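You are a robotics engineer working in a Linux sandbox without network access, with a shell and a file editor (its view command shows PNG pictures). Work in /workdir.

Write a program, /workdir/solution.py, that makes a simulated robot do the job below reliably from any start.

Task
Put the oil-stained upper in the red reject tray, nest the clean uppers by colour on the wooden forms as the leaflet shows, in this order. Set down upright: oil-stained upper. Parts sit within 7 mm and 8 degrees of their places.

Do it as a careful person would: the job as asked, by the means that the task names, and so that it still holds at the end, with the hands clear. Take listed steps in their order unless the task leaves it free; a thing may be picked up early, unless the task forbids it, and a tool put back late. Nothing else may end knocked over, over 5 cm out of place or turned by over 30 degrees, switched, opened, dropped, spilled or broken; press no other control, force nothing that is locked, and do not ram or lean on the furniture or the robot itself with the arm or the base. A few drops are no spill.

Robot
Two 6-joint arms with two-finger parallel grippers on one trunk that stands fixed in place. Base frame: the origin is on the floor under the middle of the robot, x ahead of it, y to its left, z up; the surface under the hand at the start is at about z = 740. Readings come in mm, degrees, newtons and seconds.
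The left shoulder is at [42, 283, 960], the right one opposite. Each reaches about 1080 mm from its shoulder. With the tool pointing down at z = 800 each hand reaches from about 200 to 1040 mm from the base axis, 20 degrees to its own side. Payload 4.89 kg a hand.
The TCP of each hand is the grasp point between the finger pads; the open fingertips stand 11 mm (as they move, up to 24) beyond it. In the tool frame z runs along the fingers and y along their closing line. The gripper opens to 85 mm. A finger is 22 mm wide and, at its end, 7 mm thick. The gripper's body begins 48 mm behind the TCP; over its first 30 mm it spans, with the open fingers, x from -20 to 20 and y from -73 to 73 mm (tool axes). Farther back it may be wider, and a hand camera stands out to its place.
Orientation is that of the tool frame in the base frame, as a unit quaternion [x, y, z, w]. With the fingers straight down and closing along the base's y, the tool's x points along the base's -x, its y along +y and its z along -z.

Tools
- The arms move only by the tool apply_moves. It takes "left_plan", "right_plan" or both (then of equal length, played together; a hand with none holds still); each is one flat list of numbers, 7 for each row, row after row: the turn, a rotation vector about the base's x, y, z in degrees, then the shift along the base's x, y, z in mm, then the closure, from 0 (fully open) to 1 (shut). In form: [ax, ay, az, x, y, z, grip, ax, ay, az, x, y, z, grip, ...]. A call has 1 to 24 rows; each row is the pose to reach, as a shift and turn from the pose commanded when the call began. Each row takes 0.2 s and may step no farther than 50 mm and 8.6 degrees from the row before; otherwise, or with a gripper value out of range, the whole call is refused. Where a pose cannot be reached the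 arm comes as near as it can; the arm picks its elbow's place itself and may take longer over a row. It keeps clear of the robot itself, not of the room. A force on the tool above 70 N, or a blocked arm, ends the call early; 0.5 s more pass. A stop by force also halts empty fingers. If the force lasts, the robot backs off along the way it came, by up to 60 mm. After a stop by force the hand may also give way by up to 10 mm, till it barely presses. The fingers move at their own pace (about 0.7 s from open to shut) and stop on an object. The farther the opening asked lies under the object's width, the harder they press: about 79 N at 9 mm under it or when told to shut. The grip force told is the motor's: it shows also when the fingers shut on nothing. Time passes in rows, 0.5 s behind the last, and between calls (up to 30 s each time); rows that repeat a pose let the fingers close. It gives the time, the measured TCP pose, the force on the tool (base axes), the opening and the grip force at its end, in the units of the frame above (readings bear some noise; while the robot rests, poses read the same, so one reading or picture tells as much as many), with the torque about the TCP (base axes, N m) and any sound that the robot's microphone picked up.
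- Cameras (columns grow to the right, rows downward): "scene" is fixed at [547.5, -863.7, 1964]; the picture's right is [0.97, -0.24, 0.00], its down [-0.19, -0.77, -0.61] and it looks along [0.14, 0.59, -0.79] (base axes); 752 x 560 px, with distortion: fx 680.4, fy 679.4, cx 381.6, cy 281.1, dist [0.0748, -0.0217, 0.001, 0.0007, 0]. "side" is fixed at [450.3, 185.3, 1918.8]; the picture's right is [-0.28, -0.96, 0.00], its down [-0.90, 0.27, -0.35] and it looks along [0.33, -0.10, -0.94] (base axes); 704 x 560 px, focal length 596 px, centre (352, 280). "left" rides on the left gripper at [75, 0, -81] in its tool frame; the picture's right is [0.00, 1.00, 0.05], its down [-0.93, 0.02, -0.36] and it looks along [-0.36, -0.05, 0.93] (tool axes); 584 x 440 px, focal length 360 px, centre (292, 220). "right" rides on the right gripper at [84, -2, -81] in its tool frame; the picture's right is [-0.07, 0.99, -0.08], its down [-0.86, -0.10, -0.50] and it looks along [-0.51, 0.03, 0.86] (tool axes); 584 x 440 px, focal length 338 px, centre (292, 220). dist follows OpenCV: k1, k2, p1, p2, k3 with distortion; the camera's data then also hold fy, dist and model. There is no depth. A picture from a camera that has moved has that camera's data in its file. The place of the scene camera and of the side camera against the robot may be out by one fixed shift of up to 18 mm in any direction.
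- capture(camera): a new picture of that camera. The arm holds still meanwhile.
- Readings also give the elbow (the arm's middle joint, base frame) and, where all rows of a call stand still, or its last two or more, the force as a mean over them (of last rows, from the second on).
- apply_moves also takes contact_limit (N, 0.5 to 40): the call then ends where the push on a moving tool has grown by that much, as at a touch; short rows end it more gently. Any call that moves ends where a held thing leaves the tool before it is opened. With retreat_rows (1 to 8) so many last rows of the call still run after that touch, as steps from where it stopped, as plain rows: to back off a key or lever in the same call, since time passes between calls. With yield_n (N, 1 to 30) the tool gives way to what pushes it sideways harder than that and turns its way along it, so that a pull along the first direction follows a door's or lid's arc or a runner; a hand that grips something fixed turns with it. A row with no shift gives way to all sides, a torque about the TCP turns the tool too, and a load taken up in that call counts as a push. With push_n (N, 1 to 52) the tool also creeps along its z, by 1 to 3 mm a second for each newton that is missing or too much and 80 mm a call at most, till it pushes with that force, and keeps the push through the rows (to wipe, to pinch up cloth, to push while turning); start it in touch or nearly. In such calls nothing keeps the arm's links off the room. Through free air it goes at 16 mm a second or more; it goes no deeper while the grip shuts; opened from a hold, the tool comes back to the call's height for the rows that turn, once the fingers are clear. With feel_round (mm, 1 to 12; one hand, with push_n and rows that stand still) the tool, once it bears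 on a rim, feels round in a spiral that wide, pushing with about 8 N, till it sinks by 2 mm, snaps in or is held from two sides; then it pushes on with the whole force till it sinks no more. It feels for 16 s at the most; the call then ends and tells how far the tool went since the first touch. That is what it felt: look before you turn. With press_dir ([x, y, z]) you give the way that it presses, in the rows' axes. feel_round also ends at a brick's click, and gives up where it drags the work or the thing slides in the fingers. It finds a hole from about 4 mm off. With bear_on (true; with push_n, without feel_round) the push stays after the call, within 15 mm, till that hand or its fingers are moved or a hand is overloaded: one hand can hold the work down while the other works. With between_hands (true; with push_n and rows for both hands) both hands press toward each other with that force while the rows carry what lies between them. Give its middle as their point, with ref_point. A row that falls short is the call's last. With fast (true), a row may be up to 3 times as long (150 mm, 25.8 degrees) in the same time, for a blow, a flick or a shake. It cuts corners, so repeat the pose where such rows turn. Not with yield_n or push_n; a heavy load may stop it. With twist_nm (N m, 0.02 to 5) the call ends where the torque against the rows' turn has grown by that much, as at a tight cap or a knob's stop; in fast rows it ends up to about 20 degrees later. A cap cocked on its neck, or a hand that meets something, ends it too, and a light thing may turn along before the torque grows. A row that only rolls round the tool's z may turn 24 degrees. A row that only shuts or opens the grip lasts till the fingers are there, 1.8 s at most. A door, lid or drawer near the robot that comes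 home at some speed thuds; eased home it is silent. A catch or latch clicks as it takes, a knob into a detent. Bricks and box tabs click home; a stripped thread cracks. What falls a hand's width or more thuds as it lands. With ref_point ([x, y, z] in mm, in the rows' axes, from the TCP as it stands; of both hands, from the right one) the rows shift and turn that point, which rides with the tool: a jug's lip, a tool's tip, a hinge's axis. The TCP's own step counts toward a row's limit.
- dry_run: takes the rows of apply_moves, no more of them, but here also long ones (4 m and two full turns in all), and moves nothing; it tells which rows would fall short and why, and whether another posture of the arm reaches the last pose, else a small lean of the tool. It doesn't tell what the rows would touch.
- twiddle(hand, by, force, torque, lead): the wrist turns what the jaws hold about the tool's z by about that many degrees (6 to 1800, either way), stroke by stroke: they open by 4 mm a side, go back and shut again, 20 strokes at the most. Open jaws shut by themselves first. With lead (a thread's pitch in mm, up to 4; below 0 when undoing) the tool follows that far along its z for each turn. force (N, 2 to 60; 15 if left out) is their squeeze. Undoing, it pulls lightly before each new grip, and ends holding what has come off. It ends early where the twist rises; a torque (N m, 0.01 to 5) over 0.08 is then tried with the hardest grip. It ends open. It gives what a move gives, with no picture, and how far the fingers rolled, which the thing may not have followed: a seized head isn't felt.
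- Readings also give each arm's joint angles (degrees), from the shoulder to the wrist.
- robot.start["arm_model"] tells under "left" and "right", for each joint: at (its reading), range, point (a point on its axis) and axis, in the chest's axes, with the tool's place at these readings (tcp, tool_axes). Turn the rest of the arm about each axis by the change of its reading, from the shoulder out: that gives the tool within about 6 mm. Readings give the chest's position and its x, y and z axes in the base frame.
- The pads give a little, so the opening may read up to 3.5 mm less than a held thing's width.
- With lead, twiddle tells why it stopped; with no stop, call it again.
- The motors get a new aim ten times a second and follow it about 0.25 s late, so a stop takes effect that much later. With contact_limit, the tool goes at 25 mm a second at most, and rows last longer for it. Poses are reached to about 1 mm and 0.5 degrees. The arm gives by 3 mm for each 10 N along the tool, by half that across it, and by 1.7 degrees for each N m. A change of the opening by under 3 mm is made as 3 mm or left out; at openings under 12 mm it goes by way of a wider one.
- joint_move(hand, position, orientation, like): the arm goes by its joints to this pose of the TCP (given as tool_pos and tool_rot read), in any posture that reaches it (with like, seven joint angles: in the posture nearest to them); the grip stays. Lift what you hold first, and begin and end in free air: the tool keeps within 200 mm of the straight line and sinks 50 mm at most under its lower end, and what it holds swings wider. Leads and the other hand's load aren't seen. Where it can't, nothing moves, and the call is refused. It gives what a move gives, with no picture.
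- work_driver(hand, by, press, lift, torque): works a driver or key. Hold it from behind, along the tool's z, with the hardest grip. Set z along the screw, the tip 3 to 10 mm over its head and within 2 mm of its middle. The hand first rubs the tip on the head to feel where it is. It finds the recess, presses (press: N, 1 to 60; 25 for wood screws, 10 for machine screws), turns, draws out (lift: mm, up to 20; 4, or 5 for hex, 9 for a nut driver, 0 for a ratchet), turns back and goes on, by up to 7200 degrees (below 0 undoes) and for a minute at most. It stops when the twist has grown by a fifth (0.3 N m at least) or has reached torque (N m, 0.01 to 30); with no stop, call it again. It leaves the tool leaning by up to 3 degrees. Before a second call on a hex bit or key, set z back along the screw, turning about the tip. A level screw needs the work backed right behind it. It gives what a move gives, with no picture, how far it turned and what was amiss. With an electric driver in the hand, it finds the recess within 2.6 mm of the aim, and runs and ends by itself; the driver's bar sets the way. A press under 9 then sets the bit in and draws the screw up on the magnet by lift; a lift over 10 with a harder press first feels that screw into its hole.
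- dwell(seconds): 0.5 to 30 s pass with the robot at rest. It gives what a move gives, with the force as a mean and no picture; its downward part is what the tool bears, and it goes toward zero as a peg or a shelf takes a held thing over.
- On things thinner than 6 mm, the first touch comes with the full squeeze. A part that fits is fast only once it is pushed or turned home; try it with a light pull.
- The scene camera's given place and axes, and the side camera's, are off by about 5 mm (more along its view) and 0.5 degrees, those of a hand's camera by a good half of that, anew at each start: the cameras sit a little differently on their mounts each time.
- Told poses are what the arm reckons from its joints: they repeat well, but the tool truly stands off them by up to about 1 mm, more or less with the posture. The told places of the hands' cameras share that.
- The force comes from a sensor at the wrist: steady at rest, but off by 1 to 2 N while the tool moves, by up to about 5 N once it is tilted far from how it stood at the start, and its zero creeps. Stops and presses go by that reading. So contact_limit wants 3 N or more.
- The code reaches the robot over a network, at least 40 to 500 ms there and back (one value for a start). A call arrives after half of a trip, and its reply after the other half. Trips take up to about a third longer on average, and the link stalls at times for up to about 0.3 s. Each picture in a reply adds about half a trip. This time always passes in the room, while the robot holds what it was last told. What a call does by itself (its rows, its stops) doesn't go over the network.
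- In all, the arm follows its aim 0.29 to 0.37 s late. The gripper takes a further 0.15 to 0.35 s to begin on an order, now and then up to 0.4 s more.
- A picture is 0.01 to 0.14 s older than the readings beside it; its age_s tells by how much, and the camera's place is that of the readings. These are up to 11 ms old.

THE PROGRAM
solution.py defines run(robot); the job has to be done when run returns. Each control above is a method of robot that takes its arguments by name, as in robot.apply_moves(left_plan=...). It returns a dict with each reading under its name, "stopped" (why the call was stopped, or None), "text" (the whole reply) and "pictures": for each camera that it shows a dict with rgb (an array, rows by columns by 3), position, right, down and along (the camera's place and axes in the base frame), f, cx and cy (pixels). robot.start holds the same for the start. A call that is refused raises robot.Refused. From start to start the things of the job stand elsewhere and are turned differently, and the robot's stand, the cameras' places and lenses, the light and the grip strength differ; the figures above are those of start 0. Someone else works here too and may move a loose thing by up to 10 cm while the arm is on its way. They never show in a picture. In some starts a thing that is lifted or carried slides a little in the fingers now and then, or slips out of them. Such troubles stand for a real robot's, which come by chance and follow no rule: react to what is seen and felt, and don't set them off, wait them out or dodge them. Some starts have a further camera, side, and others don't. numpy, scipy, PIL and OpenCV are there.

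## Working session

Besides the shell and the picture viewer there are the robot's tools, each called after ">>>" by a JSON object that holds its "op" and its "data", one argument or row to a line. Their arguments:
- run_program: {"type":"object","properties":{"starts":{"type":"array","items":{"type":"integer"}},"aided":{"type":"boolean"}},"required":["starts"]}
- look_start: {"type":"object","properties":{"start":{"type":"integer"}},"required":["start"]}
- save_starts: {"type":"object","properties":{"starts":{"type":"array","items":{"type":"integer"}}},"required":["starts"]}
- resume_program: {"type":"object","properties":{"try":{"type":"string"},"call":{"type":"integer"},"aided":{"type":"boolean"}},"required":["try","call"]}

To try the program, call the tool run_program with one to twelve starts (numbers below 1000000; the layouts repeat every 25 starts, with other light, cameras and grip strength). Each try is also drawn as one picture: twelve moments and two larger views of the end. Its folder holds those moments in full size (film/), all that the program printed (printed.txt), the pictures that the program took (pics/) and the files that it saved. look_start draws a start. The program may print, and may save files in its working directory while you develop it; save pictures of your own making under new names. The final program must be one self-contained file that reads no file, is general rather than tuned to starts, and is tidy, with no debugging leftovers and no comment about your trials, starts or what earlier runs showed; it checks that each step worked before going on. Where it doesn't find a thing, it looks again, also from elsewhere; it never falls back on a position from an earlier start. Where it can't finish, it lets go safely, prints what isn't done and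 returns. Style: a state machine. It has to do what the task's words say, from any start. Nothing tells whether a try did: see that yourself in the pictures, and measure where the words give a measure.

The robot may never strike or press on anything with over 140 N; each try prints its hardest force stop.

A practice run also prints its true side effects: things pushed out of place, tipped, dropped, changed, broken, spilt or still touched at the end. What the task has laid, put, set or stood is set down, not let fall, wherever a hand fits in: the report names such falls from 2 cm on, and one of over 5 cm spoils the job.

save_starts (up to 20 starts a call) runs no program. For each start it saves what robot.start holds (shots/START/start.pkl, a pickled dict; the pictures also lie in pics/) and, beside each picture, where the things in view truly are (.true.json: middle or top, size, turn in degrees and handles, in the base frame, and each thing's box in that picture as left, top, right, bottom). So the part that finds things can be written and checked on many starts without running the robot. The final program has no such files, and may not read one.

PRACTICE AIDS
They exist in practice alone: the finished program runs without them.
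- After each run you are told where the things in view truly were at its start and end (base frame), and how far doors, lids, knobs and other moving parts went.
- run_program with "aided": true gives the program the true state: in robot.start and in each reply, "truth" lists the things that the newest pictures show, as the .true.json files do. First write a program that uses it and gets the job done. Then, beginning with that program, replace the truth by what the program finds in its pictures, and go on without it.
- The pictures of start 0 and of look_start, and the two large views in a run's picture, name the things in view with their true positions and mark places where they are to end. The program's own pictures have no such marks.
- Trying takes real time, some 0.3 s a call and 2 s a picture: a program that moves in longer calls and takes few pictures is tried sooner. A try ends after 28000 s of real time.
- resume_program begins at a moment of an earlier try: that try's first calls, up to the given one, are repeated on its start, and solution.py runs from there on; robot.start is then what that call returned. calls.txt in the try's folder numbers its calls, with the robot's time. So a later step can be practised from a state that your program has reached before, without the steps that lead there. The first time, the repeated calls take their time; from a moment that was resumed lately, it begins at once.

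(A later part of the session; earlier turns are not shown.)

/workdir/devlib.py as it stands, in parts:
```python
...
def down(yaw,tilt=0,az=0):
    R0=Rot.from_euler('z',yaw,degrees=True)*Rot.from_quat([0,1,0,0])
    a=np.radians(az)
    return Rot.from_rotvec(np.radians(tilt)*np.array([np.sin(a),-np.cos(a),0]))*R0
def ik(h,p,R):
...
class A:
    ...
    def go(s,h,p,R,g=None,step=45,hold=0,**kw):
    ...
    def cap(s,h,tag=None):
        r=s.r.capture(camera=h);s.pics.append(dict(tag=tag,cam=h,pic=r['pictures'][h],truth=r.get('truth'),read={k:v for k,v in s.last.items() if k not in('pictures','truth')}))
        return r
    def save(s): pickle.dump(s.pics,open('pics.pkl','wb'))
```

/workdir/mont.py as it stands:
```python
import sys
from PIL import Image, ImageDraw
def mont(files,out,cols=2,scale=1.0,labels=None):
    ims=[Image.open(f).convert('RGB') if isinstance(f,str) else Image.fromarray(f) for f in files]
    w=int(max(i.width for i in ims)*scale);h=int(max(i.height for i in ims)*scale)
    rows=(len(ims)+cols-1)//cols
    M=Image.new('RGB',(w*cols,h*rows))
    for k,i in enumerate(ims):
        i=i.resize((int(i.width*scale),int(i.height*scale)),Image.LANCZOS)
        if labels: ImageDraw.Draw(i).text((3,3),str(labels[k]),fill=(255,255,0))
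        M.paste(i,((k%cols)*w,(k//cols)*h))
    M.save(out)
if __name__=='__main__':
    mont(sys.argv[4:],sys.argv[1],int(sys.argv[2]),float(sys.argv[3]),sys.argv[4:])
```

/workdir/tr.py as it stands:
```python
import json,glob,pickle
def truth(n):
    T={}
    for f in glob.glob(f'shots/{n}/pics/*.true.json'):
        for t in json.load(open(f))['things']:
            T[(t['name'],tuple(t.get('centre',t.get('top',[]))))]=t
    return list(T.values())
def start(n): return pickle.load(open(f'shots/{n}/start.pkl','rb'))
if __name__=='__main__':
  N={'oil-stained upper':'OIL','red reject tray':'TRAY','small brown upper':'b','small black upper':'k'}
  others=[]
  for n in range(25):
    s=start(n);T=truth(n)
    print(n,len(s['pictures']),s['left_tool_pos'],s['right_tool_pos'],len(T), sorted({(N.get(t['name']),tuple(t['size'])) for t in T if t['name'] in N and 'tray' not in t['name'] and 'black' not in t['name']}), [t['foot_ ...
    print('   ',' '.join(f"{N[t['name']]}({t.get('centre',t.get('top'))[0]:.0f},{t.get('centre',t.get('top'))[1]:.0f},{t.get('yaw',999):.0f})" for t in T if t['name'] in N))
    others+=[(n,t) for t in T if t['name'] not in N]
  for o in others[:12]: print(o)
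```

>>> {"op": "run_program", "data": {
  "starts": [0,25],
  "aided": true
}}

```text
start 0: the program ran to its end; ended at 150 s after 79 calls; force stops 0; side effects: none; picture: runs/010_start0/film.png
truly, at the start (base frame, mm): oil-stained upper middle [1049.0, -221.0, 791.0], turned -165.0 degrees; red reject tray top [884.0, -442.0, 744.0], turned 100.0 degrees; small brown upper middle [623.0, -96.0, 789.0], turned -127.0 degrees; small brown upper middle [844.0, 218.0, 789.0], turned -178.0 degrees; small brown upper middle [886.0, -136.0, 789.0], turned 8.0 degrees; small brown upper middle [627.0, 151.0, 789.0], turned 103.0 degrees; small brown upper middle [836.0, 575.0, 789.0], turned 148.0 degrees; small black upper middle [896.0, 443.0, 789.0], turned 7.0 degrees; small black upper middle [613.0, 489.0, 789.0], turned 74.0 degrees; small black upper middle [616.0, 321.0, 789.0], turned -176.0 degrees; small black upper middle [708.0, -303.0, 789.0], turned 170.0 degrees
truly, at the end (base frame, mm): oil-stained upper middle [1049.0, -221.0, 791.0], turned -165.0 degrees; red reject tray top [884.0, -442.0, 744.0], turned 100.0 degrees; small brown upper middle [829.0, 101.0, 812.0], turned 15.0 degrees; small brown upper middle [844.0, 218.0, 789.0], turned -178.0 degrees; small brown upper middle [886.0, -136.0, 789.0], turned 8.0 degrees; small brown upper middle [830.0, 102.0, 800.0], turned 16.0 degrees; small brown upper middle [836.0, 575.0, 789.0], turned 148.0 degrees; small black upper middle [828.0, 101.0, 847.0], turned 16.0 degrees; small black upper middle [828.0, 101.0, 835.0], turned 16.0 degrees; small black upper middle [829.0, 101.0, 824.0], turned 16.0 degrees; small black upper middle [708.0, -303.0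, 789.0], turned 170.0 degrees
truly, parts that move: light switch rocker turns from -7 (shut) to 7 (open) degrees: 7 at the start, 7 to 7 on the way, 7 at the end

start 25: the program ran to its end; ended at 156 s after 79 calls; force stops 0; side effects: none; picture: runs/010_start25/film.png
truly, at the start (base frame, mm): oil-stained upper middle [1049.0, -221.0, 791.0], turned -165.0 degrees; red reject tray top [884.0, -442.0, 744.0], turned 100.0 degrees; small brown upper middle [623.0, -96.0, 789.0], turned -127.0 degrees; small brown upper middle [844.0, 218.0, 789.0], turned -178.0 degrees; small brown upper middle [886.0, -136.0, 789.0], turned 8.0 degrees; small brown upper middle [627.0, 151.0, 789.0], turned 103.0 degrees; small brown upper middle [836.0, 575.0, 789.0], turned 148.0 degrees; small black upper middle [896.0, 442.0, 789.0], turned 7.0 degrees; small black upper middle [613.0, 489.0, 789.0], turned 74.0 degrees; small black upper middle [616.0, 321.0, 789.0], turned -176.0 degrees; small black upper middle [707.0, -303.0, 789.0], turned 170.0 degrees
truly, at the end (base frame, mm): oil-stained upper middle [1049.0, -221.0, 791.0], turned -165.0 degrees; red reject tray top [884.0, -442.0, 744.0], turned 100.0 degrees; small brown upper middle [623.0, -105.0, 789.0], turned -117.0 degrees; small brown upper middle [844.0, 218.0, 789.0], turned -178.0 degrees; small brown upper middle [886.0, -136.0, 789.0], turned 8.0 degrees; small brown upper middle [830.0, 103.0, 800.0], turned 16.0 degrees; small brown upper middle [836.0, 575.0, 789.0], turned 148.0 degrees; small black upper middle [829.0, 101.0, 836.0], turned 15.0 degrees; small black upper middle [829.0, 102.0, 824.0], turned 16.0 degrees; small black upper middle [830.0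, 102.0, 812.0], turned 16.0 degrees; small black upper middle [707.0, -303.0, 789.0], turned 170.0 degrees
truly, parts that move: light switch rocker turns from -7 (shut) to 7 (open) degrees: 7 at the start, 7 to 7 on the way, 7 at the end
```

```bash
cd /workdir; for d in $(ls -d runs/* | tail -2); do echo $d; grep -E "^  " $d/log.txt; done; (cat devlib.py; echo "FORCE=5;ERR=(0,0,0);PITCH=2;PUSH=30"; cat e4.py) > solution.py
```

```text
runs/010_start0
  k 0 contact z -0.5 [0.2, 0.0, 0.9]
    after   [ 5 57  0] y15 t-0.1
  k 1 contact z -0.3 [-0.5, -0.2, 1.4]
    after   [ 4 58  0] y15 t-0.1 | [ 4 57 13] y15 t0.7
  k 2 contact z 1.9 [0.7, -0.7, 1.3]
    after   [ 4 59  0] y16 t-0.1 | [ 3 59 12] y15 t1.0 | [ 3 59 25] y15 t1.8
  k 3 contact z 1.0 [-0.3, -0.6, 1.5]
    after   [ 7 58  0] y16 t-0.1 | [ 6 58 12] y15 t0.7 | [ 5 58 24] y16 t1.8 | [ 5 58 36] y15 t3.0
  k 4 contact z 0.4 [0.8, 0.2, 0.7]
    after   [ 6 59  0] y16 t-0.1 | [ 5 58 12] y15 t0.7 | [ 5 58 24] y16 t2.2 | [ 4 58 35] y16 t3.7 | [ 4 58 47] y16 t4.5
    later   [ 6 59  0] y16 t-0.1 | [ 5 58 12] y15 t0.7 | [ 5 58 24] y16 t2.2 | [ 4 58 35] y16 t3.7 | [ 4 58 47] y16 t4.5
runs/010_start25
  k 0 contact z 6.4 [-0.2, 0.1, 1.6]
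    after   [ 7 57  0] y16 t-0.1
  k 1 contact z 12.3 [-0.2, -0.1, 3.7]
    after   [ 7 58  0] y16 t-0.1
  k 2 contact z -8.9 [-0.6, 0.0, 3.5]
    after   [ 6 61  0] y16 t-0.1 | [ 6 60 12] y16 t1.0
  k 3 contact z -11.1 [-3.2, 2.9, 27.9]
    after   [ 7 57  0] y16 t-0.1 | [ 6 58 12] y15 t0.7 | [ 6 58 25] y15 t1.8
  k 4 contact z -8.5 [0.8, 0.1, -0.1]
    after   [ 7 60  0] y16 t-0.1 | [ 6 59 12] y16 t0.7 | [ 5 59 24] y16 t2.6 | [ 5 58 36] y15 t4.1
    later   [ 7 60  0] y16 t-0.1 | [ 6 59 12] y16 t0.7 | [ 5 59 24] y16 t2.6 | [ 5 58 36] y15 t4.1
```

>>> {"op": "run_program", "data": {
  "starts": [0,25],
  "aided": true
}}

```text
start 0: the program ran to its end; ended at 165 s after 84 calls; force stops 0; side effects: none; picture: runs/011_start0/film.png
truly, at the start (base frame, mm): oil-stained upper middle [1049.0, -221.0, 791.0], turned -165.0 degrees; red reject tray top [884.0, -442.0, 744.0], turned 100.0 degrees; small brown upper middle [623.0, -96.0, 789.0], turned -127.0 degrees; small brown upper middle [844.0, 218.0, 789.0], turned -178.0 degrees; small brown upper middle [886.0, -136.0, 789.0], turned 8.0 degrees; small brown upper middle [627.0, 151.0, 789.0], turned 103.0 degrees; small brown upper middle [836.0, 575.0, 789.0], turned 148.0 degrees; small black upper middle [896.0, 443.0, 789.0], turned 7.0 degrees; small black upper middle [613.0, 489.0, 789.0], turned 74.0 degrees; small black upper middle [616.0, 321.0, 789.0], turned -176.0 degrees; small black upper middle [708.0, -303.0, 789.0], turned 170.0 degrees
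truly, at the end (base frame, mm): oil-stained upper middle [1049.0, -221.0, 791.0], turned -165.0 degrees; red reject tray top [884.0, -442.0, 744.0], turned 100.0 degrees; small brown upper middle [832.0, 101.0, 812.0], turned 14.0 degrees; small brown upper middle [844.0, 218.0, 789.0], turned -178.0 degrees; small brown upper middle [886.0, -136.0, 789.0], turned 8.0 degrees; small brown upper middle [832.0, 101.0, 800.0], turned 15.0 degrees; small brown upper middle [836.0, 575.0, 789.0], turned 148.0 degrees; small black upper middle [830.0, 101.0, 847.0], turned 15.0 degrees; small black upper middle [830.0, 101.0, 834.0], turned 15.0 degrees; small black upper middle [831.0, 101.0, 823.0], turned 14.0 degrees; small black upper middle [708.0, -303.0, 789.0], turned 170.0 degrees
truly, parts that move: light switch rocker turns from -7 (shut) to 7 (open) degrees: 7 at the start, 7 to 7 on the way, 7 at the end

start 25: the program ran to its end; ended at 172 s after 84 calls; force stops 0; side effects: none; picture: runs/011_start25/film.png
truly, at the start (base frame, mm): oil-stained upper middle [1049.0, -221.0, 791.0], turned -165.0 degrees; red reject tray top [884.0, -442.0, 744.0], turned 100.0 degrees; small brown upper middle [623.0, -96.0, 789.0], turned -127.0 degrees; small brown upper middle [844.0, 218.0, 789.0], turned -178.0 degrees; small brown upper middle [886.0, -136.0, 789.0], turned 8.0 degrees; small brown upper middle [627.0, 151.0, 789.0], turned 103.0 degrees; small brown upper middle [836.0, 575.0, 789.0], turned 148.0 degrees; small black upper middle [896.0, 442.0, 789.0], turned 7.0 degrees; small black upper middle [613.0, 489.0, 789.0], turned 74.0 degrees; small black upper middle [616.0, 321.0, 789.0], turned -176.0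 degrees; small black upper middle [707.0, -303.0, 789.0], turned 170.0 degrees
truly, at the end (base frame, mm): oil-stained upper middle [1049.0, -221.0, 791.0], turned -165.0 degrees; red reject tray top [884.0, -442.0, 744.0], turned 100.0 degrees; small brown upper middle [832.0, 102.0, 800.0], turned 17.0 degrees; small brown upper middle [844.0, 218.0, 789.0], turned -178.0 degrees; small brown upper middle [886.0, -136.0, 789.0], turned 8.0 degrees; small brown upper middle [636.0, 146.0, 789.0], turned 108.0 degrees; small brown upper middle [836.0, 575.0, 789.0], turned 148.0 degrees; small black upper middle [831.0, 101.0, 825.0], turned 15.0 degrees; small black upper middle [679.0, 383.0, 789.0], turned 52.0 degrees; small black upper middle [831.0, 101.0, 812.0], turned 16.0 degrees; small black upper middle [707.0, -303.0, 789.0], turned 170.0 degrees
truly, parts that move: light switch rocker turns from -7 (shut) to 7 (open) degrees: 7 at the start, 7 to 7 on the way, 7 at the end
```

```bash
cd /workdir; for d in $(ls -d runs/* | tail -2); do echo $d; grep -E "^  " $d/log.txt; done
```

```text
runs/011_start0
  k 0 contact z -0.6 [0.2, -0.1, 0.7]
  push -1.5 [-4.7, 1.7, 29.0]
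    after   [ 8 56  0] y15 t-0.1
  k 1 contact z 0.9 [0.4, -0.4, -0.4]
  push 0.5 [-5.7, 0.0, 28.7]
    after   [ 7 57  0] y15 t-0.1 | [ 6 57 12] y15 t0.7
  k 2 contact z 4.4 [0.7, -0.3, -0.9]
  push 1.6 [0.8, -0.3, 28.6]
    after   [ 7 57  0] y15 t-0.1 | [ 6 57 12] y14 t0.7 | [ 6 58 25] y16 t1.8
  k 3 contact z 5.4 [0.0, -0.3, -0.9]
  push 0.8 [-5.1, 1.7, 29.0]
    after   [ 7 57  0] y15 t-0.1 | [ 7 57 12] y14 t0.7 | [ 6 57 24] y15 t2.2 | [ 6 58 36] y15 t3.0
  k 4 contact z 4.9 [1.8, -0.1, -1.5]
  push -0.9 [-0.7, 3.3, 28.9]
    after   [ 8 57  0] y15 t-0.1 | [ 8 57 12] y14 t0.7 | [ 7 57 23] y14 t2.2 | [ 6 58 34] y15 t3.7 | [ 6 58 47] y15 t4.5
    later   [ 8 57  0] y15 t-0.1 | [ 8 57 12] y14 t0.7 | [ 7 57 23] y14 t2.2 | [ 6 58 34] y15 t3.7 | [ 6 58 47] y15 t4.5
runs/011_start25
  k 0 contact z 1.0 [1.0, 0.1, -1.2]
  push -1.2 [-4.7, 4.0, 28.4]
    after   
  k 1 contact z -10.8 [0.1, 0.4, 0.8]
  push -12.1 [-0.5, 7.1, 28.0]
    after   [ 8 58  0] y16 t-0.1
  k 2 contact z -8.1 [0.8, 0.4, 1.0]
  push -8.5 [-0.2, 0.9, 28.1]
    after   [ 7 60  0] y16 t-0.1 | [ 6 59 12] y16 t1.0
  k 3 contact z 1.1 [-0.2, 0.1, 0.7]
  push 0.5 [-5.0, 1.9, 29.7]
    after   [ 8 59  0] y17 t-0.1 | [ 7 58 12] y16 t1.0
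  k 4 contact z -23.3 [0.8, 0.9, 0.6]
  push -23.8 [-2.1, 0.4, 29.2]
    after   [ 8 58  0] y17 t-0.1 | [ 7 57 12] y16 t1.0 | [ 7 57 25] y15 t2.2
    later   [ 8 58  0] y17 t-0.1 | [ 7 57 12] y16 t1.0 | [ 7 57 25] y15 t2.2
```

```bash
cd /workdir; for d in runs/010_start25 runs/011_start25; do echo $d; grep -v "^  " $d/log.txt | sed -E 's/ err \[[^]]*\] [0-9.]+//; s/the force on the tool changed.*got//; s/\] \[[^]]*\] w/] w/' | grep -v "w 8[45]" | cut -c1-220 | awk '{k=$(NF-3); if (k!=p || /stopped/) print; p=k}'; done
```

```text
runs/010_start25
left go [636.  116.4 818. ] None F [0.2, 0.3, 0.8] w 46.3 77.9 t 10.3
left go [680.  103.4 990. ] None F [-0.3, -0.1, -0.2] w 43.7 77.0 t 14.0
left go [794.4  90.4 805. ] stopped in row 1 (left hand):  F [-0.2, 0.1, 1.6] w 43.7 76.9 t 19.7
left go [643.7 -66.9 818. ] None F [0.1, 0.0, 0.4] w 46.8 77.6 t 33.3
left go [680.   11.7 990. ] stopped in row 4 (left hand): the held thing left the tool; the commanded pose is now the measured one F [0.5, 0.2, 0.6] w 32.5 0.1 t 36.3
left go [794.4  90.4 817. ] stopped in row 2 (left hand):  F [-0.2, -0.1, 3.7] w 32.5 0.3 t 43.8
left go [651.5 324.5 818. ] None F [-0.1, 0.3, 0.0] w 48.1 77.5 t 58.2
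left go [680.  207.4 990. ] None F [-0.1, 0.5, -0.4] w 46.8 77.7 t 63.1
left go [794.4  90.4 829. ] stopped in row 2 (left hand):  F [-0.6, 0.0, 3.5] w 46.8 77.4 t 70.5
left go [604.1 454.4 818. ] None F [0.1, 0.2, 0.5] w 46.3 77.4 t 83.2
left go [860.7 437.7 818. ] None F [0.3, 0.1, 2.3] w 47.3 77.5 t 108.8
left go [794.4  90.4 853. ] stopped in row 2 (left hand):  F [0.8, 0.1, -0.1] w 47.3 77.4 t 118.7
runs/011_start25
left go [636.  116.4 818. ] None F [0.3, 0.0, 0.9] w 46.3 77.5 t 10.3
left go [636.  116.4 960. ] stopped in row 4 (left hand): the held thing left the tool; the commanded pose is now the measured one F [0.3, 0.5, 0.0] w 32.5 0.1 t 11.8
left go [794.4  90.4 805. ] stopped in row 2 (left hand):  F [1.0, 0.1, -1.2] w 33.3 5.2 t 19.1
left go [794.7  90.5 831. ] None F [-4.7, 4.0, 28.4] w 34.1 23.6 t 22.6
left go [643.7 -66.9 818. ] None F [-0.6, 0.3, 0.5] w 46.3 77.4 t 36.9
left go [794.4  90.4 817. ] stopped in row 2 (left hand):  F [0.1, 0.4, 0.8] w 46.3 78.0 t 47.5
left go [651.5 324.5 818. ] None F [-0.1, 0.4, 0.2] w 48.1 78.1 t 66.1
left go [794.4  90.4 829. ] stopped in row 2 (left hand):  F [0.8, 0.4, 1.0] w 47.6 77.4 t 77.8
left go [604.1 454.4 818. ] None F [0.2, 0.3, 0.4] w 46.8 77.5 t 94.7
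left go [680.  272.4 990. ] stopped in row 5 (left hand): the held thing left the tool; the commanded pose is now the measured one F [0.1, 0.4, 0.1] w 33.3 0.2 t 98.1
left go [794.4  90.4 841. ] stopped in row 2 (left hand):  F [-0.2, 0.1, 0.7] w 33.3 0.2 t 103.4
left go [794.5  89.9 867.1] None F [-5.0, 1.9, 29.7] w 32.8 13.3 t 106.8
left go [860.7 437.7 818. ] None F [0.6, 0.8, 1.1] w 47.6 77.5 t 120.9
left go [794.4  90.4 853. ] stopped in row 2 (left hand):  F [0.8, 0.9, 0.6] w 47.6 77.9 t 130.8
```

```bash
cd /workdir
cat > e5.py <<'E'
VIEWS=[(430,380,1120,0,-5),(620,150,1120,50,5),(720,430,1110,-10,15),(620,330,1100,-80,0),(720,110,1030,-15,15)]
def run(robot):
    a=A(robot)
    for h,s in(('left',1),('right',-1)): a.go(h,[450,600*s,1120],down(0))
    for h,s in(('left',1),('right',-1)):
        for x,y,z,yaw,tilt in VIEWS:
            a.go(h,[x,y*s,z],down(yaw*s,tilt,yaw*s));a.cap(h,'survey')
        a.go(h,[450,600*s,1120],down(0))
    a.cap('scene','survey')
    a.save()
E
cat devlib.py e5.py > solution.py
```

```text
(no output)
```

>>> {"op": "run_program", "data": {
  "starts": [100,101,102,103,104,105,106,107,108,109,110,121],
  "aided": true
}}

```text
start 100: the program ran to its end; ended at 44 s after 25 calls; force stops 0; side effects: none; picture: runs/012_start100/film.png
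truly, at the start (base frame, mm): oil-stained upper middle [1049.0, -221.0, 791.0], turned -165.0 degrees; red reject tray top [884.0, -442.0, 744.0], turned 100.0 degrees; small brown upper middle [623.0, -96.0, 789.0], turned -127.0 degrees; small brown upper middle [844.0, 218.0, 789.0], turned -178.0 degrees; small brown upper middle [886.0, -136.0, 789.0], turned 8.0 degrees; small brown upper middle [627.0, 151.0, 789.0], turned 103.0 degrees; small brown upper middle [836.0, 575.0, 789.0], turned 148.0 degrees; small black upper middle [896.0, 443.0, 789.0], turned 7.0 degrees; small black upper middle [613.0, 489.0, 789.0], turned 74.0 degrees; small black upper middle [616.0, 321.0, 789.0], turned -176.0 degrees; small black upper middle [708.0, -303.0, 789.0], turned 170.0 degrees
truly, at the end (base frame, mm): oil-stained upper middle [1049.0, -221.0, 791.0], turned -165.0 degrees; red reject tray top [884.0, -442.0, 744.0], turned 100.0 degrees; small brown upper middle [623.0, -96.0, 789.0], turned -127.0 degrees; small brown upper middle [844.0, 218.0, 789.0], turned -178.0 degrees; small brown upper middle [886.0, -136.0, 789.0], turned 8.0 degrees; small brown upper middle [627.0, 151.0, 789.0], turned 103.0 degrees; small brown upper middle [836.0, 575.0, 789.0], turned 148.0 degrees; small black upper middle [896.0, 443.0, 789.0], turned 7.0 degrees; small black upper middle [613.0, 489.0, 789.0], turned 74.0 degrees; small black upper middle [616.0, 321.0, 789.0], turned -176.0 degrees; small black upper middle [708.0, -303.0, 789.0], turned 170.0 degrees
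truly, parts that move: light switch rocker turns from -7 (shut) to 7 (open) degrees: 7 at the start, 7 to 7 on the way, 7 at the end

start 101: the program ran to its end; ended at 39 s after 25 calls; force stops 0; side effects: none; picture: runs/012_start101/film.png
truly, at the start (base frame, mm): oil-stained upper middle [1032.0, -338.0, 788.0], turned 18.0 degrees; red reject tray top [844.0, -514.0, 741.0], turned 95.0 degrees; small brown upper middle [791.0, -317.0, 790.0], turned 168.0 degrees; small brown upper middle [874.0, 220.0, 790.0], turned 15.0 degrees; small brown upper middle [928.0, -219.0, 790.0], turned 13.0 degrees; small brown upper middle [850.0, 338.0, 790.0], turned -2.0 degrees; small brown upper middle [578.0, -201.0, 790.0], turned 76.0 degrees; small black upper middle [891.0, 465.0, 790.0], turned 155.0 degrees; small black upper middle [625.0, 410.0, 790.0], turned -150.0 degrees; small black upper middle [572.0, 233.0, 790.0], turned -26.0 degrees; small black upper middle [581.0, 21.0, 790.0], turned -80.0 degrees
truly, at the end (base frame, mm): oil-stained upper middle [1032.0, -338.0, 788.0], turned 18.0 degrees; red reject tray top [844.0, -514.0, 741.0], turned 95.0 degrees; small brown upper middle [791.0, -317.0, 790.0], turned 168.0 degrees; small brown upper middle [874.0, 220.0, 790.0], turned 15.0 degrees; small brown upper middle [928.0, -219.0, 790.0], turned 13.0 degrees; small brown upper middle [850.0, 338.0, 790.0], turned -2.0 degrees; small brown upper middle [578.0, -201.0, 790.0], turned 76.0 degrees; small black upper middle [891.0, 465.0, 790.0], turned 155.0 degrees; small black upper middle [625.0, 410.0, 790.0], turned -150.0 degrees; small black upper middle [572.0, 233.0, 790.0], turned -26.0 degrees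; small black upper middle [581.0, 21.0, 790.0], turned -80.0 degrees
truly, parts that move: light switch rocker turns from -7 (shut) to 7 (open) degrees: 7 at the start, 7 to 7 on the way, 7 at the end

start 102: the program ran to its end; ended at 38 s after 25 calls; force stops 0; side effects: none; picture: runs/012_start102/film.png
truly, at the start (base frame, mm): oil-stained upper middle [642.0, -424.0, 787.0], turned -3.0 degrees; red reject tray top [646.0, -604.0, 740.0], turned 80.0 degrees; small brown upper middle [636.0, 82.0, 787.0], turned 20.0 degrees; small brown upper middle [718.0, 378.0, 787.0], turned 111.0 degrees; small brown upper middle [798.0, -328.0, 787.0], turned -19.0 degrees; small brown upper middle [797.0, -494.0, 787.0], turned 168.0 degrees; small brown upper middle [769.0, 234.0, 787.0], turned -23.0 degrees; small black upper middle [996.0, 325.0, 787.0], turned -171.0 degrees; small black upper middle [945.0, 204.0, 787.0], turned -4.0 degrees; small black upper middle [847.0, 86.0, 787.0], turned 157.0 degrees; small black upper middle [589.0, -248.0, 787.0], turned 177.0 degrees; red reject tray middle [646.0, -604.0, 750.0], turned -100.0 degrees
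truly, at the end (base frame, mm): oil-stained upper middle [642.0, -424.0, 787.0], turned -3.0 degrees; red reject tray top [646.0, -604.0, 740.0], turned 80.0 degrees; small brown upper middle [636.0, 82.0, 787.0], turned 20.0 degrees; small brown upper middle [718.0, 378.0, 787.0], turned 111.0 degrees; small brown upper middle [798.0, -328.0, 787.0], turned -19.0 degrees; small brown upper middle [797.0, -494.0, 787.0], turned 168.0 degrees; small brown upper middle [769.0, 234.0, 787.0], turned -23.0 degrees; small black upper middle [996.0, 325.0, 787.0], turned -171.0 degrees; small black upper middle [945.0, 204.0, 787.0], turned -4.0 degrees; small black upper middle [847.0, 86.0, 787.0], turned 157.0 degrees; small black upper middle [589.0, -248.0, 787.0], turned 177.0 degrees; red reject tray middle [646.0, -604.0, 750.0], turned -100.0 degrees; orange t-shirt middle [635.0, -812.0, 779.0], its own corners (two of the hem, then the upper outer ends) [[641.0, -718.0, 739.0], [653.0, -825.0, 737.0], [520.0, -714.0, 748.0], [704.0, -753.0, 737.0]], the middle of its top edge [588.0, -917.0, 740.0], 12% lying open

start 103: the program ran to its end; ended at 37 s after 25 calls; force stops 0; side effects: none; picture: runs/012_start103/film.png
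truly, at the start (base frame, mm): oil-stained upper middle [520.0, 67.0, 800.0], turned 8.0 degrees; red reject tray top [878.0, -444.0, 753.0], turned 100.0 degrees; small brown upper middle [795.0, 242.0, 801.0], turned 45.0 degrees; small brown upper middle [601.0, 536.0, 801.0], turned 17.0 degrees; small brown upper middle [928.0, -150.0, 801.0], turned 3.0 degrees; small brown upper middle [952.0, -272.0, 801.0], turned 23.0 degrees; small brown upper middle [779.0, 571.0, 801.0], turned 97.0 degrees; small black upper middle [715.0, -180.0, 801.0], turned -1.0 degrees; small black upper middle [774.0, -316.0, 801.0], turned 2.0 degrees; small black upper middle [506.0, 329.0, 801.0], turned -19.0 degrees; small black upper middle [800.0, 409.0, 801.0], turned 30.0 degrees
truly, at the end (base frame, mm): oil-stained upper middle [520.0, 67.0, 800.0], turned 8.0 degrees; red reject tray top [878.0, -444.0, 753.0], turned 100.0 degrees; small brown upper middle [795.0, 242.0, 801.0], turned 45.0 degrees; small brown upper middle [601.0, 536.0, 801.0], turned 17.0 degrees; small brown upper middle [928.0, -150.0, 801.0], turned 3.0 degrees; small brown upper middle [952.0, -272.0, 801.0], turned 23.0 degrees; small brown upper middle [779.0, 571.0, 801.0], turned 97.0 degrees; small black upper middle [715.0, -180.0, 801.0], turned -1.0 degrees; small black upper middle [774.0, -316.0, 801.0], turned 2.0 degrees; small black upper middle [506.0, 329.0, 801.0], turned -19.0 degrees; small black upper middle [800.0, 409.0, 801.0], turned 30.0 degrees

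start 104: the program ran to its end; ended at 36 s after 25 calls; force stops 0; side effects: none; picture: runs/012_start104/film.png
truly, at the start (base frame, mm): oil-stained upper middle [541.0, 171.0, 784.0], turned 30.0 degrees; red reject tray top [756.0, -566.0, 736.0], turned 95.0 degrees; small brown upper middle [831.0, 260.0, 781.0], turned 169.0 degrees; small brown upper middle [592.0, 407.0, 781.0], turned 49.0 degrees; small brown upper middle [822.0, -397.0, 781.0], turned -16.0 degrees; small brown upper middle [796.0, 118.0, 781.0], turned 41.0 degrees; small brown upper middle [573.0, -93.0, 781.0], turned 138.0 degrees; small black upper middle [778.0, -254.0, 781.0], turned 0.0 degrees; small black upper middle [595.0, -402.0, 781.0], turned 159.0 degrees; small black upper middle [794.0, 427.0, 781.0], turned 15.0 degrees; small black upper middle [531.0, -283.0, 781.0], turned 31.0 degrees
truly, at the end (base frame, mm): oil-stained upper middle [541.0, 171.0, 784.0], turned 30.0 degrees; red reject tray top [756.0, -566.0, 736.0], turned 95.0 degrees; small brown upper middle [831.0, 260.0, 781.0], turned 169.0 degrees; small brown upper middle [592.0, 407.0, 781.0], turned 49.0 degrees; small brown upper middle [822.0, -397.0, 781.0], turned -16.0 degrees; small brown upper middle [796.0, 118.0, 781.0], turned 41.0 degrees; small brown upper middle [573.0, -93.0, 781.0], turned 138.0 degrees; small black upper middle [778.0, -254.0, 781.0], turned 0.0 degrees; small black upper middle [595.0, -402.0, 781.0], turned 159.0 degrees; small black upper middle [794.0, 427.0, 781.0], turned 15.0 degrees; small black upper middle [531.0, -283.0, 781.0], turned 31.0 degrees
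truly, parts that move: light switch rocker turns from -7 (shut) to 7 (open) degrees: 7 at the start, 7 to 7 on the way, 7 at the end

start 105: the program ran to its end; ended at 50 s after 25 calls; force stops 0; side effects: none; picture: runs/012_start105/film.png
truly, at the start (base frame, mm): oil-stained upper middle [831.0, 583.0, 798.0], turned 124.0 degrees; red reject tray top [731.0, -417.0, 751.0], turned 105.0 degrees; small brown upper middle [907.0, -109.0, 797.0], turned 12.0 degrees; small brown upper middle [525.0, 519.0, 797.0], turned 160.0 degrees; small brown upper middle [705.0, -118.0, 797.0], turned 26.0 degrees; small brown upper middle [978.0, -304.0, 797.0], turned 19.0 degrees; small brown upper middle [818.0, 276.0, 797.0], turned 26.0 degrees; small black upper middle [590.0, 172.0, 797.0], turned -144.0 degrees; small black upper middle [836.0, 443.0, 797.0], turned -176.0 degrees; small black upper middle [570.0, 359.0, 797.0], turned -3.0 degrees; small black upper middle [746.0, -265.0, 797.0], turned -179.0 degrees
truly, at the end (base frame, mm): oil-stained upper middle [831.0, 583.0, 798.0], turned 124.0 degrees; red reject tray top [731.0, -417.0, 751.0], turned 105.0 degrees; small brown upper middle [907.0, -109.0, 797.0], turned 12.0 degrees; small brown upper middle [525.0, 519.0, 797.0], turned 160.0 degrees; small brown upper middle [705.0, -118.0, 797.0], turned 26.0 degrees; small brown upper middle [978.0, -304.0, 797.0], turned 19.0 degrees; small brown upper middle [818.0, 276.0, 797.0], turned 26.0 degrees; small black upper middle [590.0, 172.0, 797.0], turned -144.0 degrees; small black upper middle [836.0, 443.0, 797.0], turned -176.0 degrees; small black upper middle [570.0, 359.0, 797.0], turned -3.0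 degrees; small black upper middle [746.0, -265.0, 797.0], turned -179.0 degrees

start 106: the program ran to its end; ended at 36 s after 25 calls; force stops 0; side effects: none; picture: runs/012_start106/film.png
truly, at the start (base frame, mm): oil-stained upper middle [685.0, -273.0, 791.0], turned 29.0 degrees; red reject tray top [849.0, -441.0, 744.0], turned 99.0 degrees; small brown upper middle [670.0, 104.0, 792.0], turned -26.0 degrees; small brown upper middle [714.0, 565.0, 792.0], turned 146.0 degrees; small brown upper middle [952.0, -152.0, 792.0], turned -9.0 degrees; small brown upper middle [963.0, 214.0, 792.0], turned 13.0 degrees; small brown upper middle [892.0, 569.0, 792.0], turned -121.0 degrees; small black upper middle [632.0, -58.0, 792.0], turned 172.0 degrees; small black upper middle [968.0, 390.0, 792.0], turned 8.0 degrees; small black upper middle [678.0, 410.0, 792.0], turned -34.0 degrees; small black upper middle [944.0, -274.0, 792.0], turned -5.0 degrees; red reject tray middle [849.0, -441.0, 755.0], turned -81.0 degrees
truly, at the end (base frame, mm): oil-stained upper middle [685.0, -273.0, 791.0], turned 29.0 degrees; red reject tray top [849.0, -441.0, 744.0], turned 99.0 degrees; small brown upper middle [670.0, 104.0, 792.0], turned -26.0 degrees; small brown upper middle [714.0, 565.0, 792.0], turned 146.0 degrees; small brown upper middle [952.0, -152.0, 792.0], turned -9.0 degrees; small brown upper middle [963.0, 214.0, 792.0], turned 13.0 degrees; small brown upper middle [892.0, 569.0, 792.0], turned -121.0 degrees; small black upper middle [632.0, -58.0, 792.0], turned 172.0 degrees; small black upper middle [968.0, 390.0, 792.0], turned 8.0 degrees; small black upper middle [678.0, 410.0, 792.0], turned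 -34.0 degrees; small black upper middle [944.0, -274.0, 792.0], turned -5.0 degrees

start 107: the program ran to its end; ended at 44 s after 25 calls; force stops 0; side effects: none; picture: runs/012_start107/film.png
truly, at the start (base frame, mm): oil-stained upper middle [648.0, 227.0, 797.0], turned 92.0 degrees; red reject tray top [830.0, -675.0, 750.0], turned 71.0 degrees; small brown upper middle [712.0, 36.0, 797.0], turned -77.0 degrees; small brown upper middle [808.0, 152.0, 797.0], turned -12.0 degrees; small brown upper middle [887.0, -424.0, 797.0], turned -4.0 degrees; small brown upper middle [1001.0, 146.0, 797.0], turned -5.0 degrees; small brown upper middle [1115.0, 262.0, 797.0], turned -24.0 degrees; small black upper middle [702.0, -512.0, 797.0], turned 176.0 degrees; small black upper middle [636.0, -224.0, 797.0], turned 115.0 degrees; small black upper middle [901.0, 17.0, 797.0], turned 7.0 degrees; small black upper middle [885.0, -550.0, 797.0], turned -23.0 degrees
truly, at the end (base frame, mm): oil-stained upper middle [648.0, 227.0, 797.0], turned 92.0 degrees; red reject tray top [830.0, -675.0, 750.0], turned 71.0 degrees; small brown upper middle [712.0, 36.0, 797.0], turned -77.0 degrees; small brown upper middle [808.0, 152.0, 797.0], turned -12.0 degrees; small brown upper middle [887.0, -424.0, 797.0], turned -4.0 degrees; small brown upper middle [1001.0, 146.0, 797.0], turned -5.0 degrees; small brown upper middle [1115.0, 262.0, 797.0], turned -24.0 degrees; small black upper middle [702.0, -512.0, 797.0], turned 176.0 degrees; small black upper middle [636.0, -224.0, 797.0], turned 115.0 degrees; small black upper middle [901.0, 17.0, 797.0], turned 7.0 degrees; small black upper middle [885.0, -550.0, 797.0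], turned -23.0 degrees

start 108: the program ran to its end; ended at 42 s after 25 calls; force stops 0; side effects: none; picture: runs/012_start108/film.png
truly, at the start (base frame, mm): oil-stained upper middle [877.0, -48.0, 780.0], turned -168.0 degrees; red reject tray top [796.0, -352.0, 735.0], turned 91.0 degrees; small brown upper middle [638.0, 373.0, 779.0], turned -110.0 degrees; small brown upper middle [929.0, -166.0, 779.0], turned 24.0 degrees; small brown upper middle [591.0, 179.0, 779.0], turned 21.0 degrees; small brown upper middle [907.0, 453.0, 779.0], turned 19.0 degrees; small brown upper middle [846.0, 303.0, 779.0], turned 169.0 degrees; small black upper middle [707.0, -51.0, 779.0], turned 123.0 degrees; small black upper middle [1005.0, 649.0, 779.0], turned 115.0 degrees; small black upper middle [656.0, -204.0, 779.0], turned 19.0 degrees; small black upper middle [746.0, 655.0, 779.0], turned 178.0 degrees
truly, at the end (base frame, mm): oil-stained upper middle [877.0, -48.0, 780.0], turned -168.0 degrees; red reject tray top [796.0, -352.0, 735.0], turned 91.0 degrees; small brown upper middle [638.0, 373.0, 779.0], turned -110.0 degrees; small brown upper middle [929.0, -166.0, 779.0], turned 24.0 degrees; small brown upper middle [591.0, 179.0, 779.0], turned 21.0 degrees; small brown upper middle [907.0, 453.0, 779.0], turned 19.0 degrees; small brown upper middle [846.0, 303.0, 779.0], turned 169.0 degrees; small black upper middle [707.0, -51.0, 779.0], turned 123.0 degrees; small black upper middle [1005.0, 649.0, 779.0], turned 115.0 degrees; small black upper middle [656.0, -204.0, 779.0], turned 19.0 degrees; small black upper middle [746.0, 655.0, 779.0], turned 178.0 degrees

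start 109: the program ran to its end; ended at 36 s after 25 calls; force stops 0; side effects: none; picture: runs/012_start109/film.png
truly, at the start (base frame, mm): oil-stained upper middle [560.0, -274.0, 782.0], turned -32.0 degrees; red reject tray top [706.0, -459.0, 735.0], turned 99.0 degrees; small brown upper middle [550.0, 144.0, 781.0], turned 20.0 degrees; small brown upper middle [908.0, -288.0, 781.0], turned -4.0 degrees; small brown upper middle [820.0, -153.0, 781.0], turned -134.0 degrees; small brown upper middle [981.0, 383.0, 781.0], turned 1.0 degrees; small brown upper middle [974.0, 508.0, 781.0], turned 11.0 degrees; small black upper middle [540.0, 561.0, 781.0], turned -168.0 degrees; small black upper middle [746.0, 210.0, 781.0], turned -16.0 degrees; small black upper middle [556.0, 335.0, 781.0], turned 95.0 degrees; small black upper middle [493.0, -12.0, 781.0], turned -48.0 degrees; red reject tray middle [706.0, -459.0, 746.0], turned -81.0 degrees
truly, at the end (base frame, mm): oil-stained upper middle [560.0, -274.0, 782.0], turned -32.0 degrees; red reject tray top [706.0, -459.0, 735.0], turned 99.0 degrees; small brown upper middle [550.0, 144.0, 781.0], turned 20.0 degrees; small brown upper middle [908.0, -288.0, 781.0], turned -4.0 degrees; small brown upper middle [820.0, -153.0, 781.0], turned -134.0 degrees; small brown upper middle [981.0, 383.0, 781.0], turned 1.0 degrees; small brown upper middle [974.0, 508.0, 781.0], turned 11.0 degrees; small black upper middle [540.0, 561.0, 781.0], turned -168.0 degrees; small black upper middle [746.0, 210.0, 781.0], turned -16.0 degrees; small black upper middle [556.0, 335.0, 781.0], turned 95.0 degrees; small black upper middle [493.0, -12.0, 781.0], turned -48.0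 degrees; orange t-shirt middle [703.0, -664.0, 775.0], its own corners (two of the hem, then the upper outer ends) [[696.0, -570.0, 735.0], [722.0, -675.0, 733.0], [575.0, -583.0, 743.0], [764.0, -596.0, 732.0]], the middle of its top edge [671.0, -775.0, 735.0], 12% lying open
truly, parts that move: light switch rocker turns from -7 (shut) to 7 (open) degrees: 7 at the start, 7 to 7 on the way, 7 at the end

start 110: the program ran to its end; ended at 42 s after 25 calls; force stops 0; side effects: none; picture: runs/012_start110/film.png
truly, at the start (base frame, mm): oil-stained upper middle [742.0, 294.0, 794.0], turned -113.0 degrees; red reject tray top [614.0, -650.0, 747.0], turned 89.0 degrees; small brown upper middle [493.0, -117.0, 795.0], turned -159.0 degrees; small brown upper middle [820.0, -538.0, 795.0], turned 172.0 degrees; small brown upper middle [609.0, 161.0, 795.0], turned 2.0 degrees; small brown upper middle [581.0, -494.0, 795.0], turned -9.0 degrees; small brown upper middle [878.0, 288.0, 795.0], turned 74.0 degrees; small black upper middle [498.0, -334.0, 795.0], turned -97.0 degrees; small black upper middle [812.0, 10.0, 795.0], turned -18.0 degrees; small black upper middle [747.0, -362.0, 795.0], turned -14.0 degrees; small black upper middle [881.0, 128.0, 795.0], turned -20.0 degrees
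truly, at the end (base frame, mm): oil-stained upper middle [742.0, 294.0, 794.0], turned -113.0 degrees; red reject tray top [614.0, -650.0, 747.0], turned 89.0 degrees; small brown upper middle [493.0, -117.0, 795.0], turned -159.0 degrees; small brown upper middle [820.0, -538.0, 795.0], turned 172.0 degrees; small brown upper middle [609.0, 161.0, 795.0], turned 2.0 degrees; small brown upper middle [581.0, -494.0, 795.0], turned -9.0 degrees; small brown upper middle [878.0, 288.0, 795.0], turned 74.0 degrees; small black upper middle [498.0, -334.0, 795.0], turned -97.0 degrees; small black upper middle [812.0, 10.0, 795.0], turned -18.0 degrees; small black upper middle [747.0, -362.0, 795.0], turned -14.0 degrees; small black upper middle [881.0, 128.0, 795.0], turned -20.0 degrees; red reject tray middle [614.0, -650.0, 758.0], turned -91.0 degrees; orange t-shirt middle [570.0, -867.0, 787.0], its own corners (two of the hem, then the upper outer ends) [[576.0, -773.0, 747.0], [587.0, -881.0, 745.0], [455.0, -768.0, 756.0], [639.0, -808.0, 745.0]], the middle of its top edge [522.0, -972.0, 748.0], 12% lying open

start 121: the program ran to its end; ended at 38 s after 25 calls; force stops 0; side effects: none; picture: runs/012_start121/film.png
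truly, at the start (base frame, mm): oil-stained upper middle [571.0, -55.0, 800.0], turned -18.0 degrees; red reject tray top [572.0, -456.0, 753.0], turned 70.0 degrees; small brown upper middle [664.0, 99.0, 799.0], turned 34.0 degrees; small brown upper middle [956.0, 194.0, 799.0], turned -17.0 degrees; small brown upper middle [810.0, -198.0, 799.0], turned -2.0 degrees; small brown upper middle [1101.0, 296.0, 799.0], turned 169.0 degrees; small brown upper middle [1093.0, 439.0, 799.0], turned -98.0 degrees; small black upper middle [833.0, -383.0, 799.0], turned -26.0 degrees; small black upper middle [849.0, 469.0, 799.0], turned -92.0 degrees; small black upper middle [716.0, 233.0, 799.0], turned -9.0 degrees; small black upper middle [635.0, -289.0, 799.0], turned -6.0 degrees; red reject tray middle [572.0, -456.0, 763.0], turned -110.0 degrees
truly, at the end (base frame, mm): oil-stained upper middle [571.0, -55.0, 800.0], turned -18.0 degrees; red reject tray top [572.0, -456.0, 753.0], turned 70.0 degrees; small brown upper middle [664.0, 99.0, 799.0], turned 34.0 degrees; small brown upper middle [956.0, 194.0, 799.0], turned -17.0 degrees; small brown upper middle [810.0, -198.0, 799.0], turned -2.0 degrees; small brown upper middle [1101.0, 296.0, 799.0], turned 169.0 degrees; small brown upper middle [1093.0, 439.0, 799.0], turned -98.0 degrees; small black upper middle [833.0, -383.0, 799.0], turned -26.0 degrees; small black upper middle [849.0, 469.0, 799.0], turned -92.0 degrees; small black upper middle [716.0, 233.0, 799.0], turned -9.0 degrees; small black upper middle [635.0, -289.0, 799.0], turned -6.0 degrees; orange t-shirt middle [618.0, -683.0, 792.0], its own corners (two of the hem, then the upper outer ends) [[633.0, -590.0, 752.0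], [634.0, -698.0, 750.0], [512.0, -574.0, 761.0], [693.0, -631.0, 750.0]], the middle of its top edge [561.0, -783.0, 753.0], 12% lying open; red reject tray middle [572.0, -456.0, 763.0], turned -110.0 degrees
```

```bash
cd /workdir
python3 - <<'E'
import pickle
from mont import mont
P=pickle.load(open('runs/012_start121/pics.pkl','rb'))
Q=pickle.load(open('runs/012_start107/pics.pkl','rb'))
mont([p['pic']['rgb'] for p in P[:10]+Q[:10]],'/tmp/a.png',5,0.55)
E
```

```text
(no output)
```

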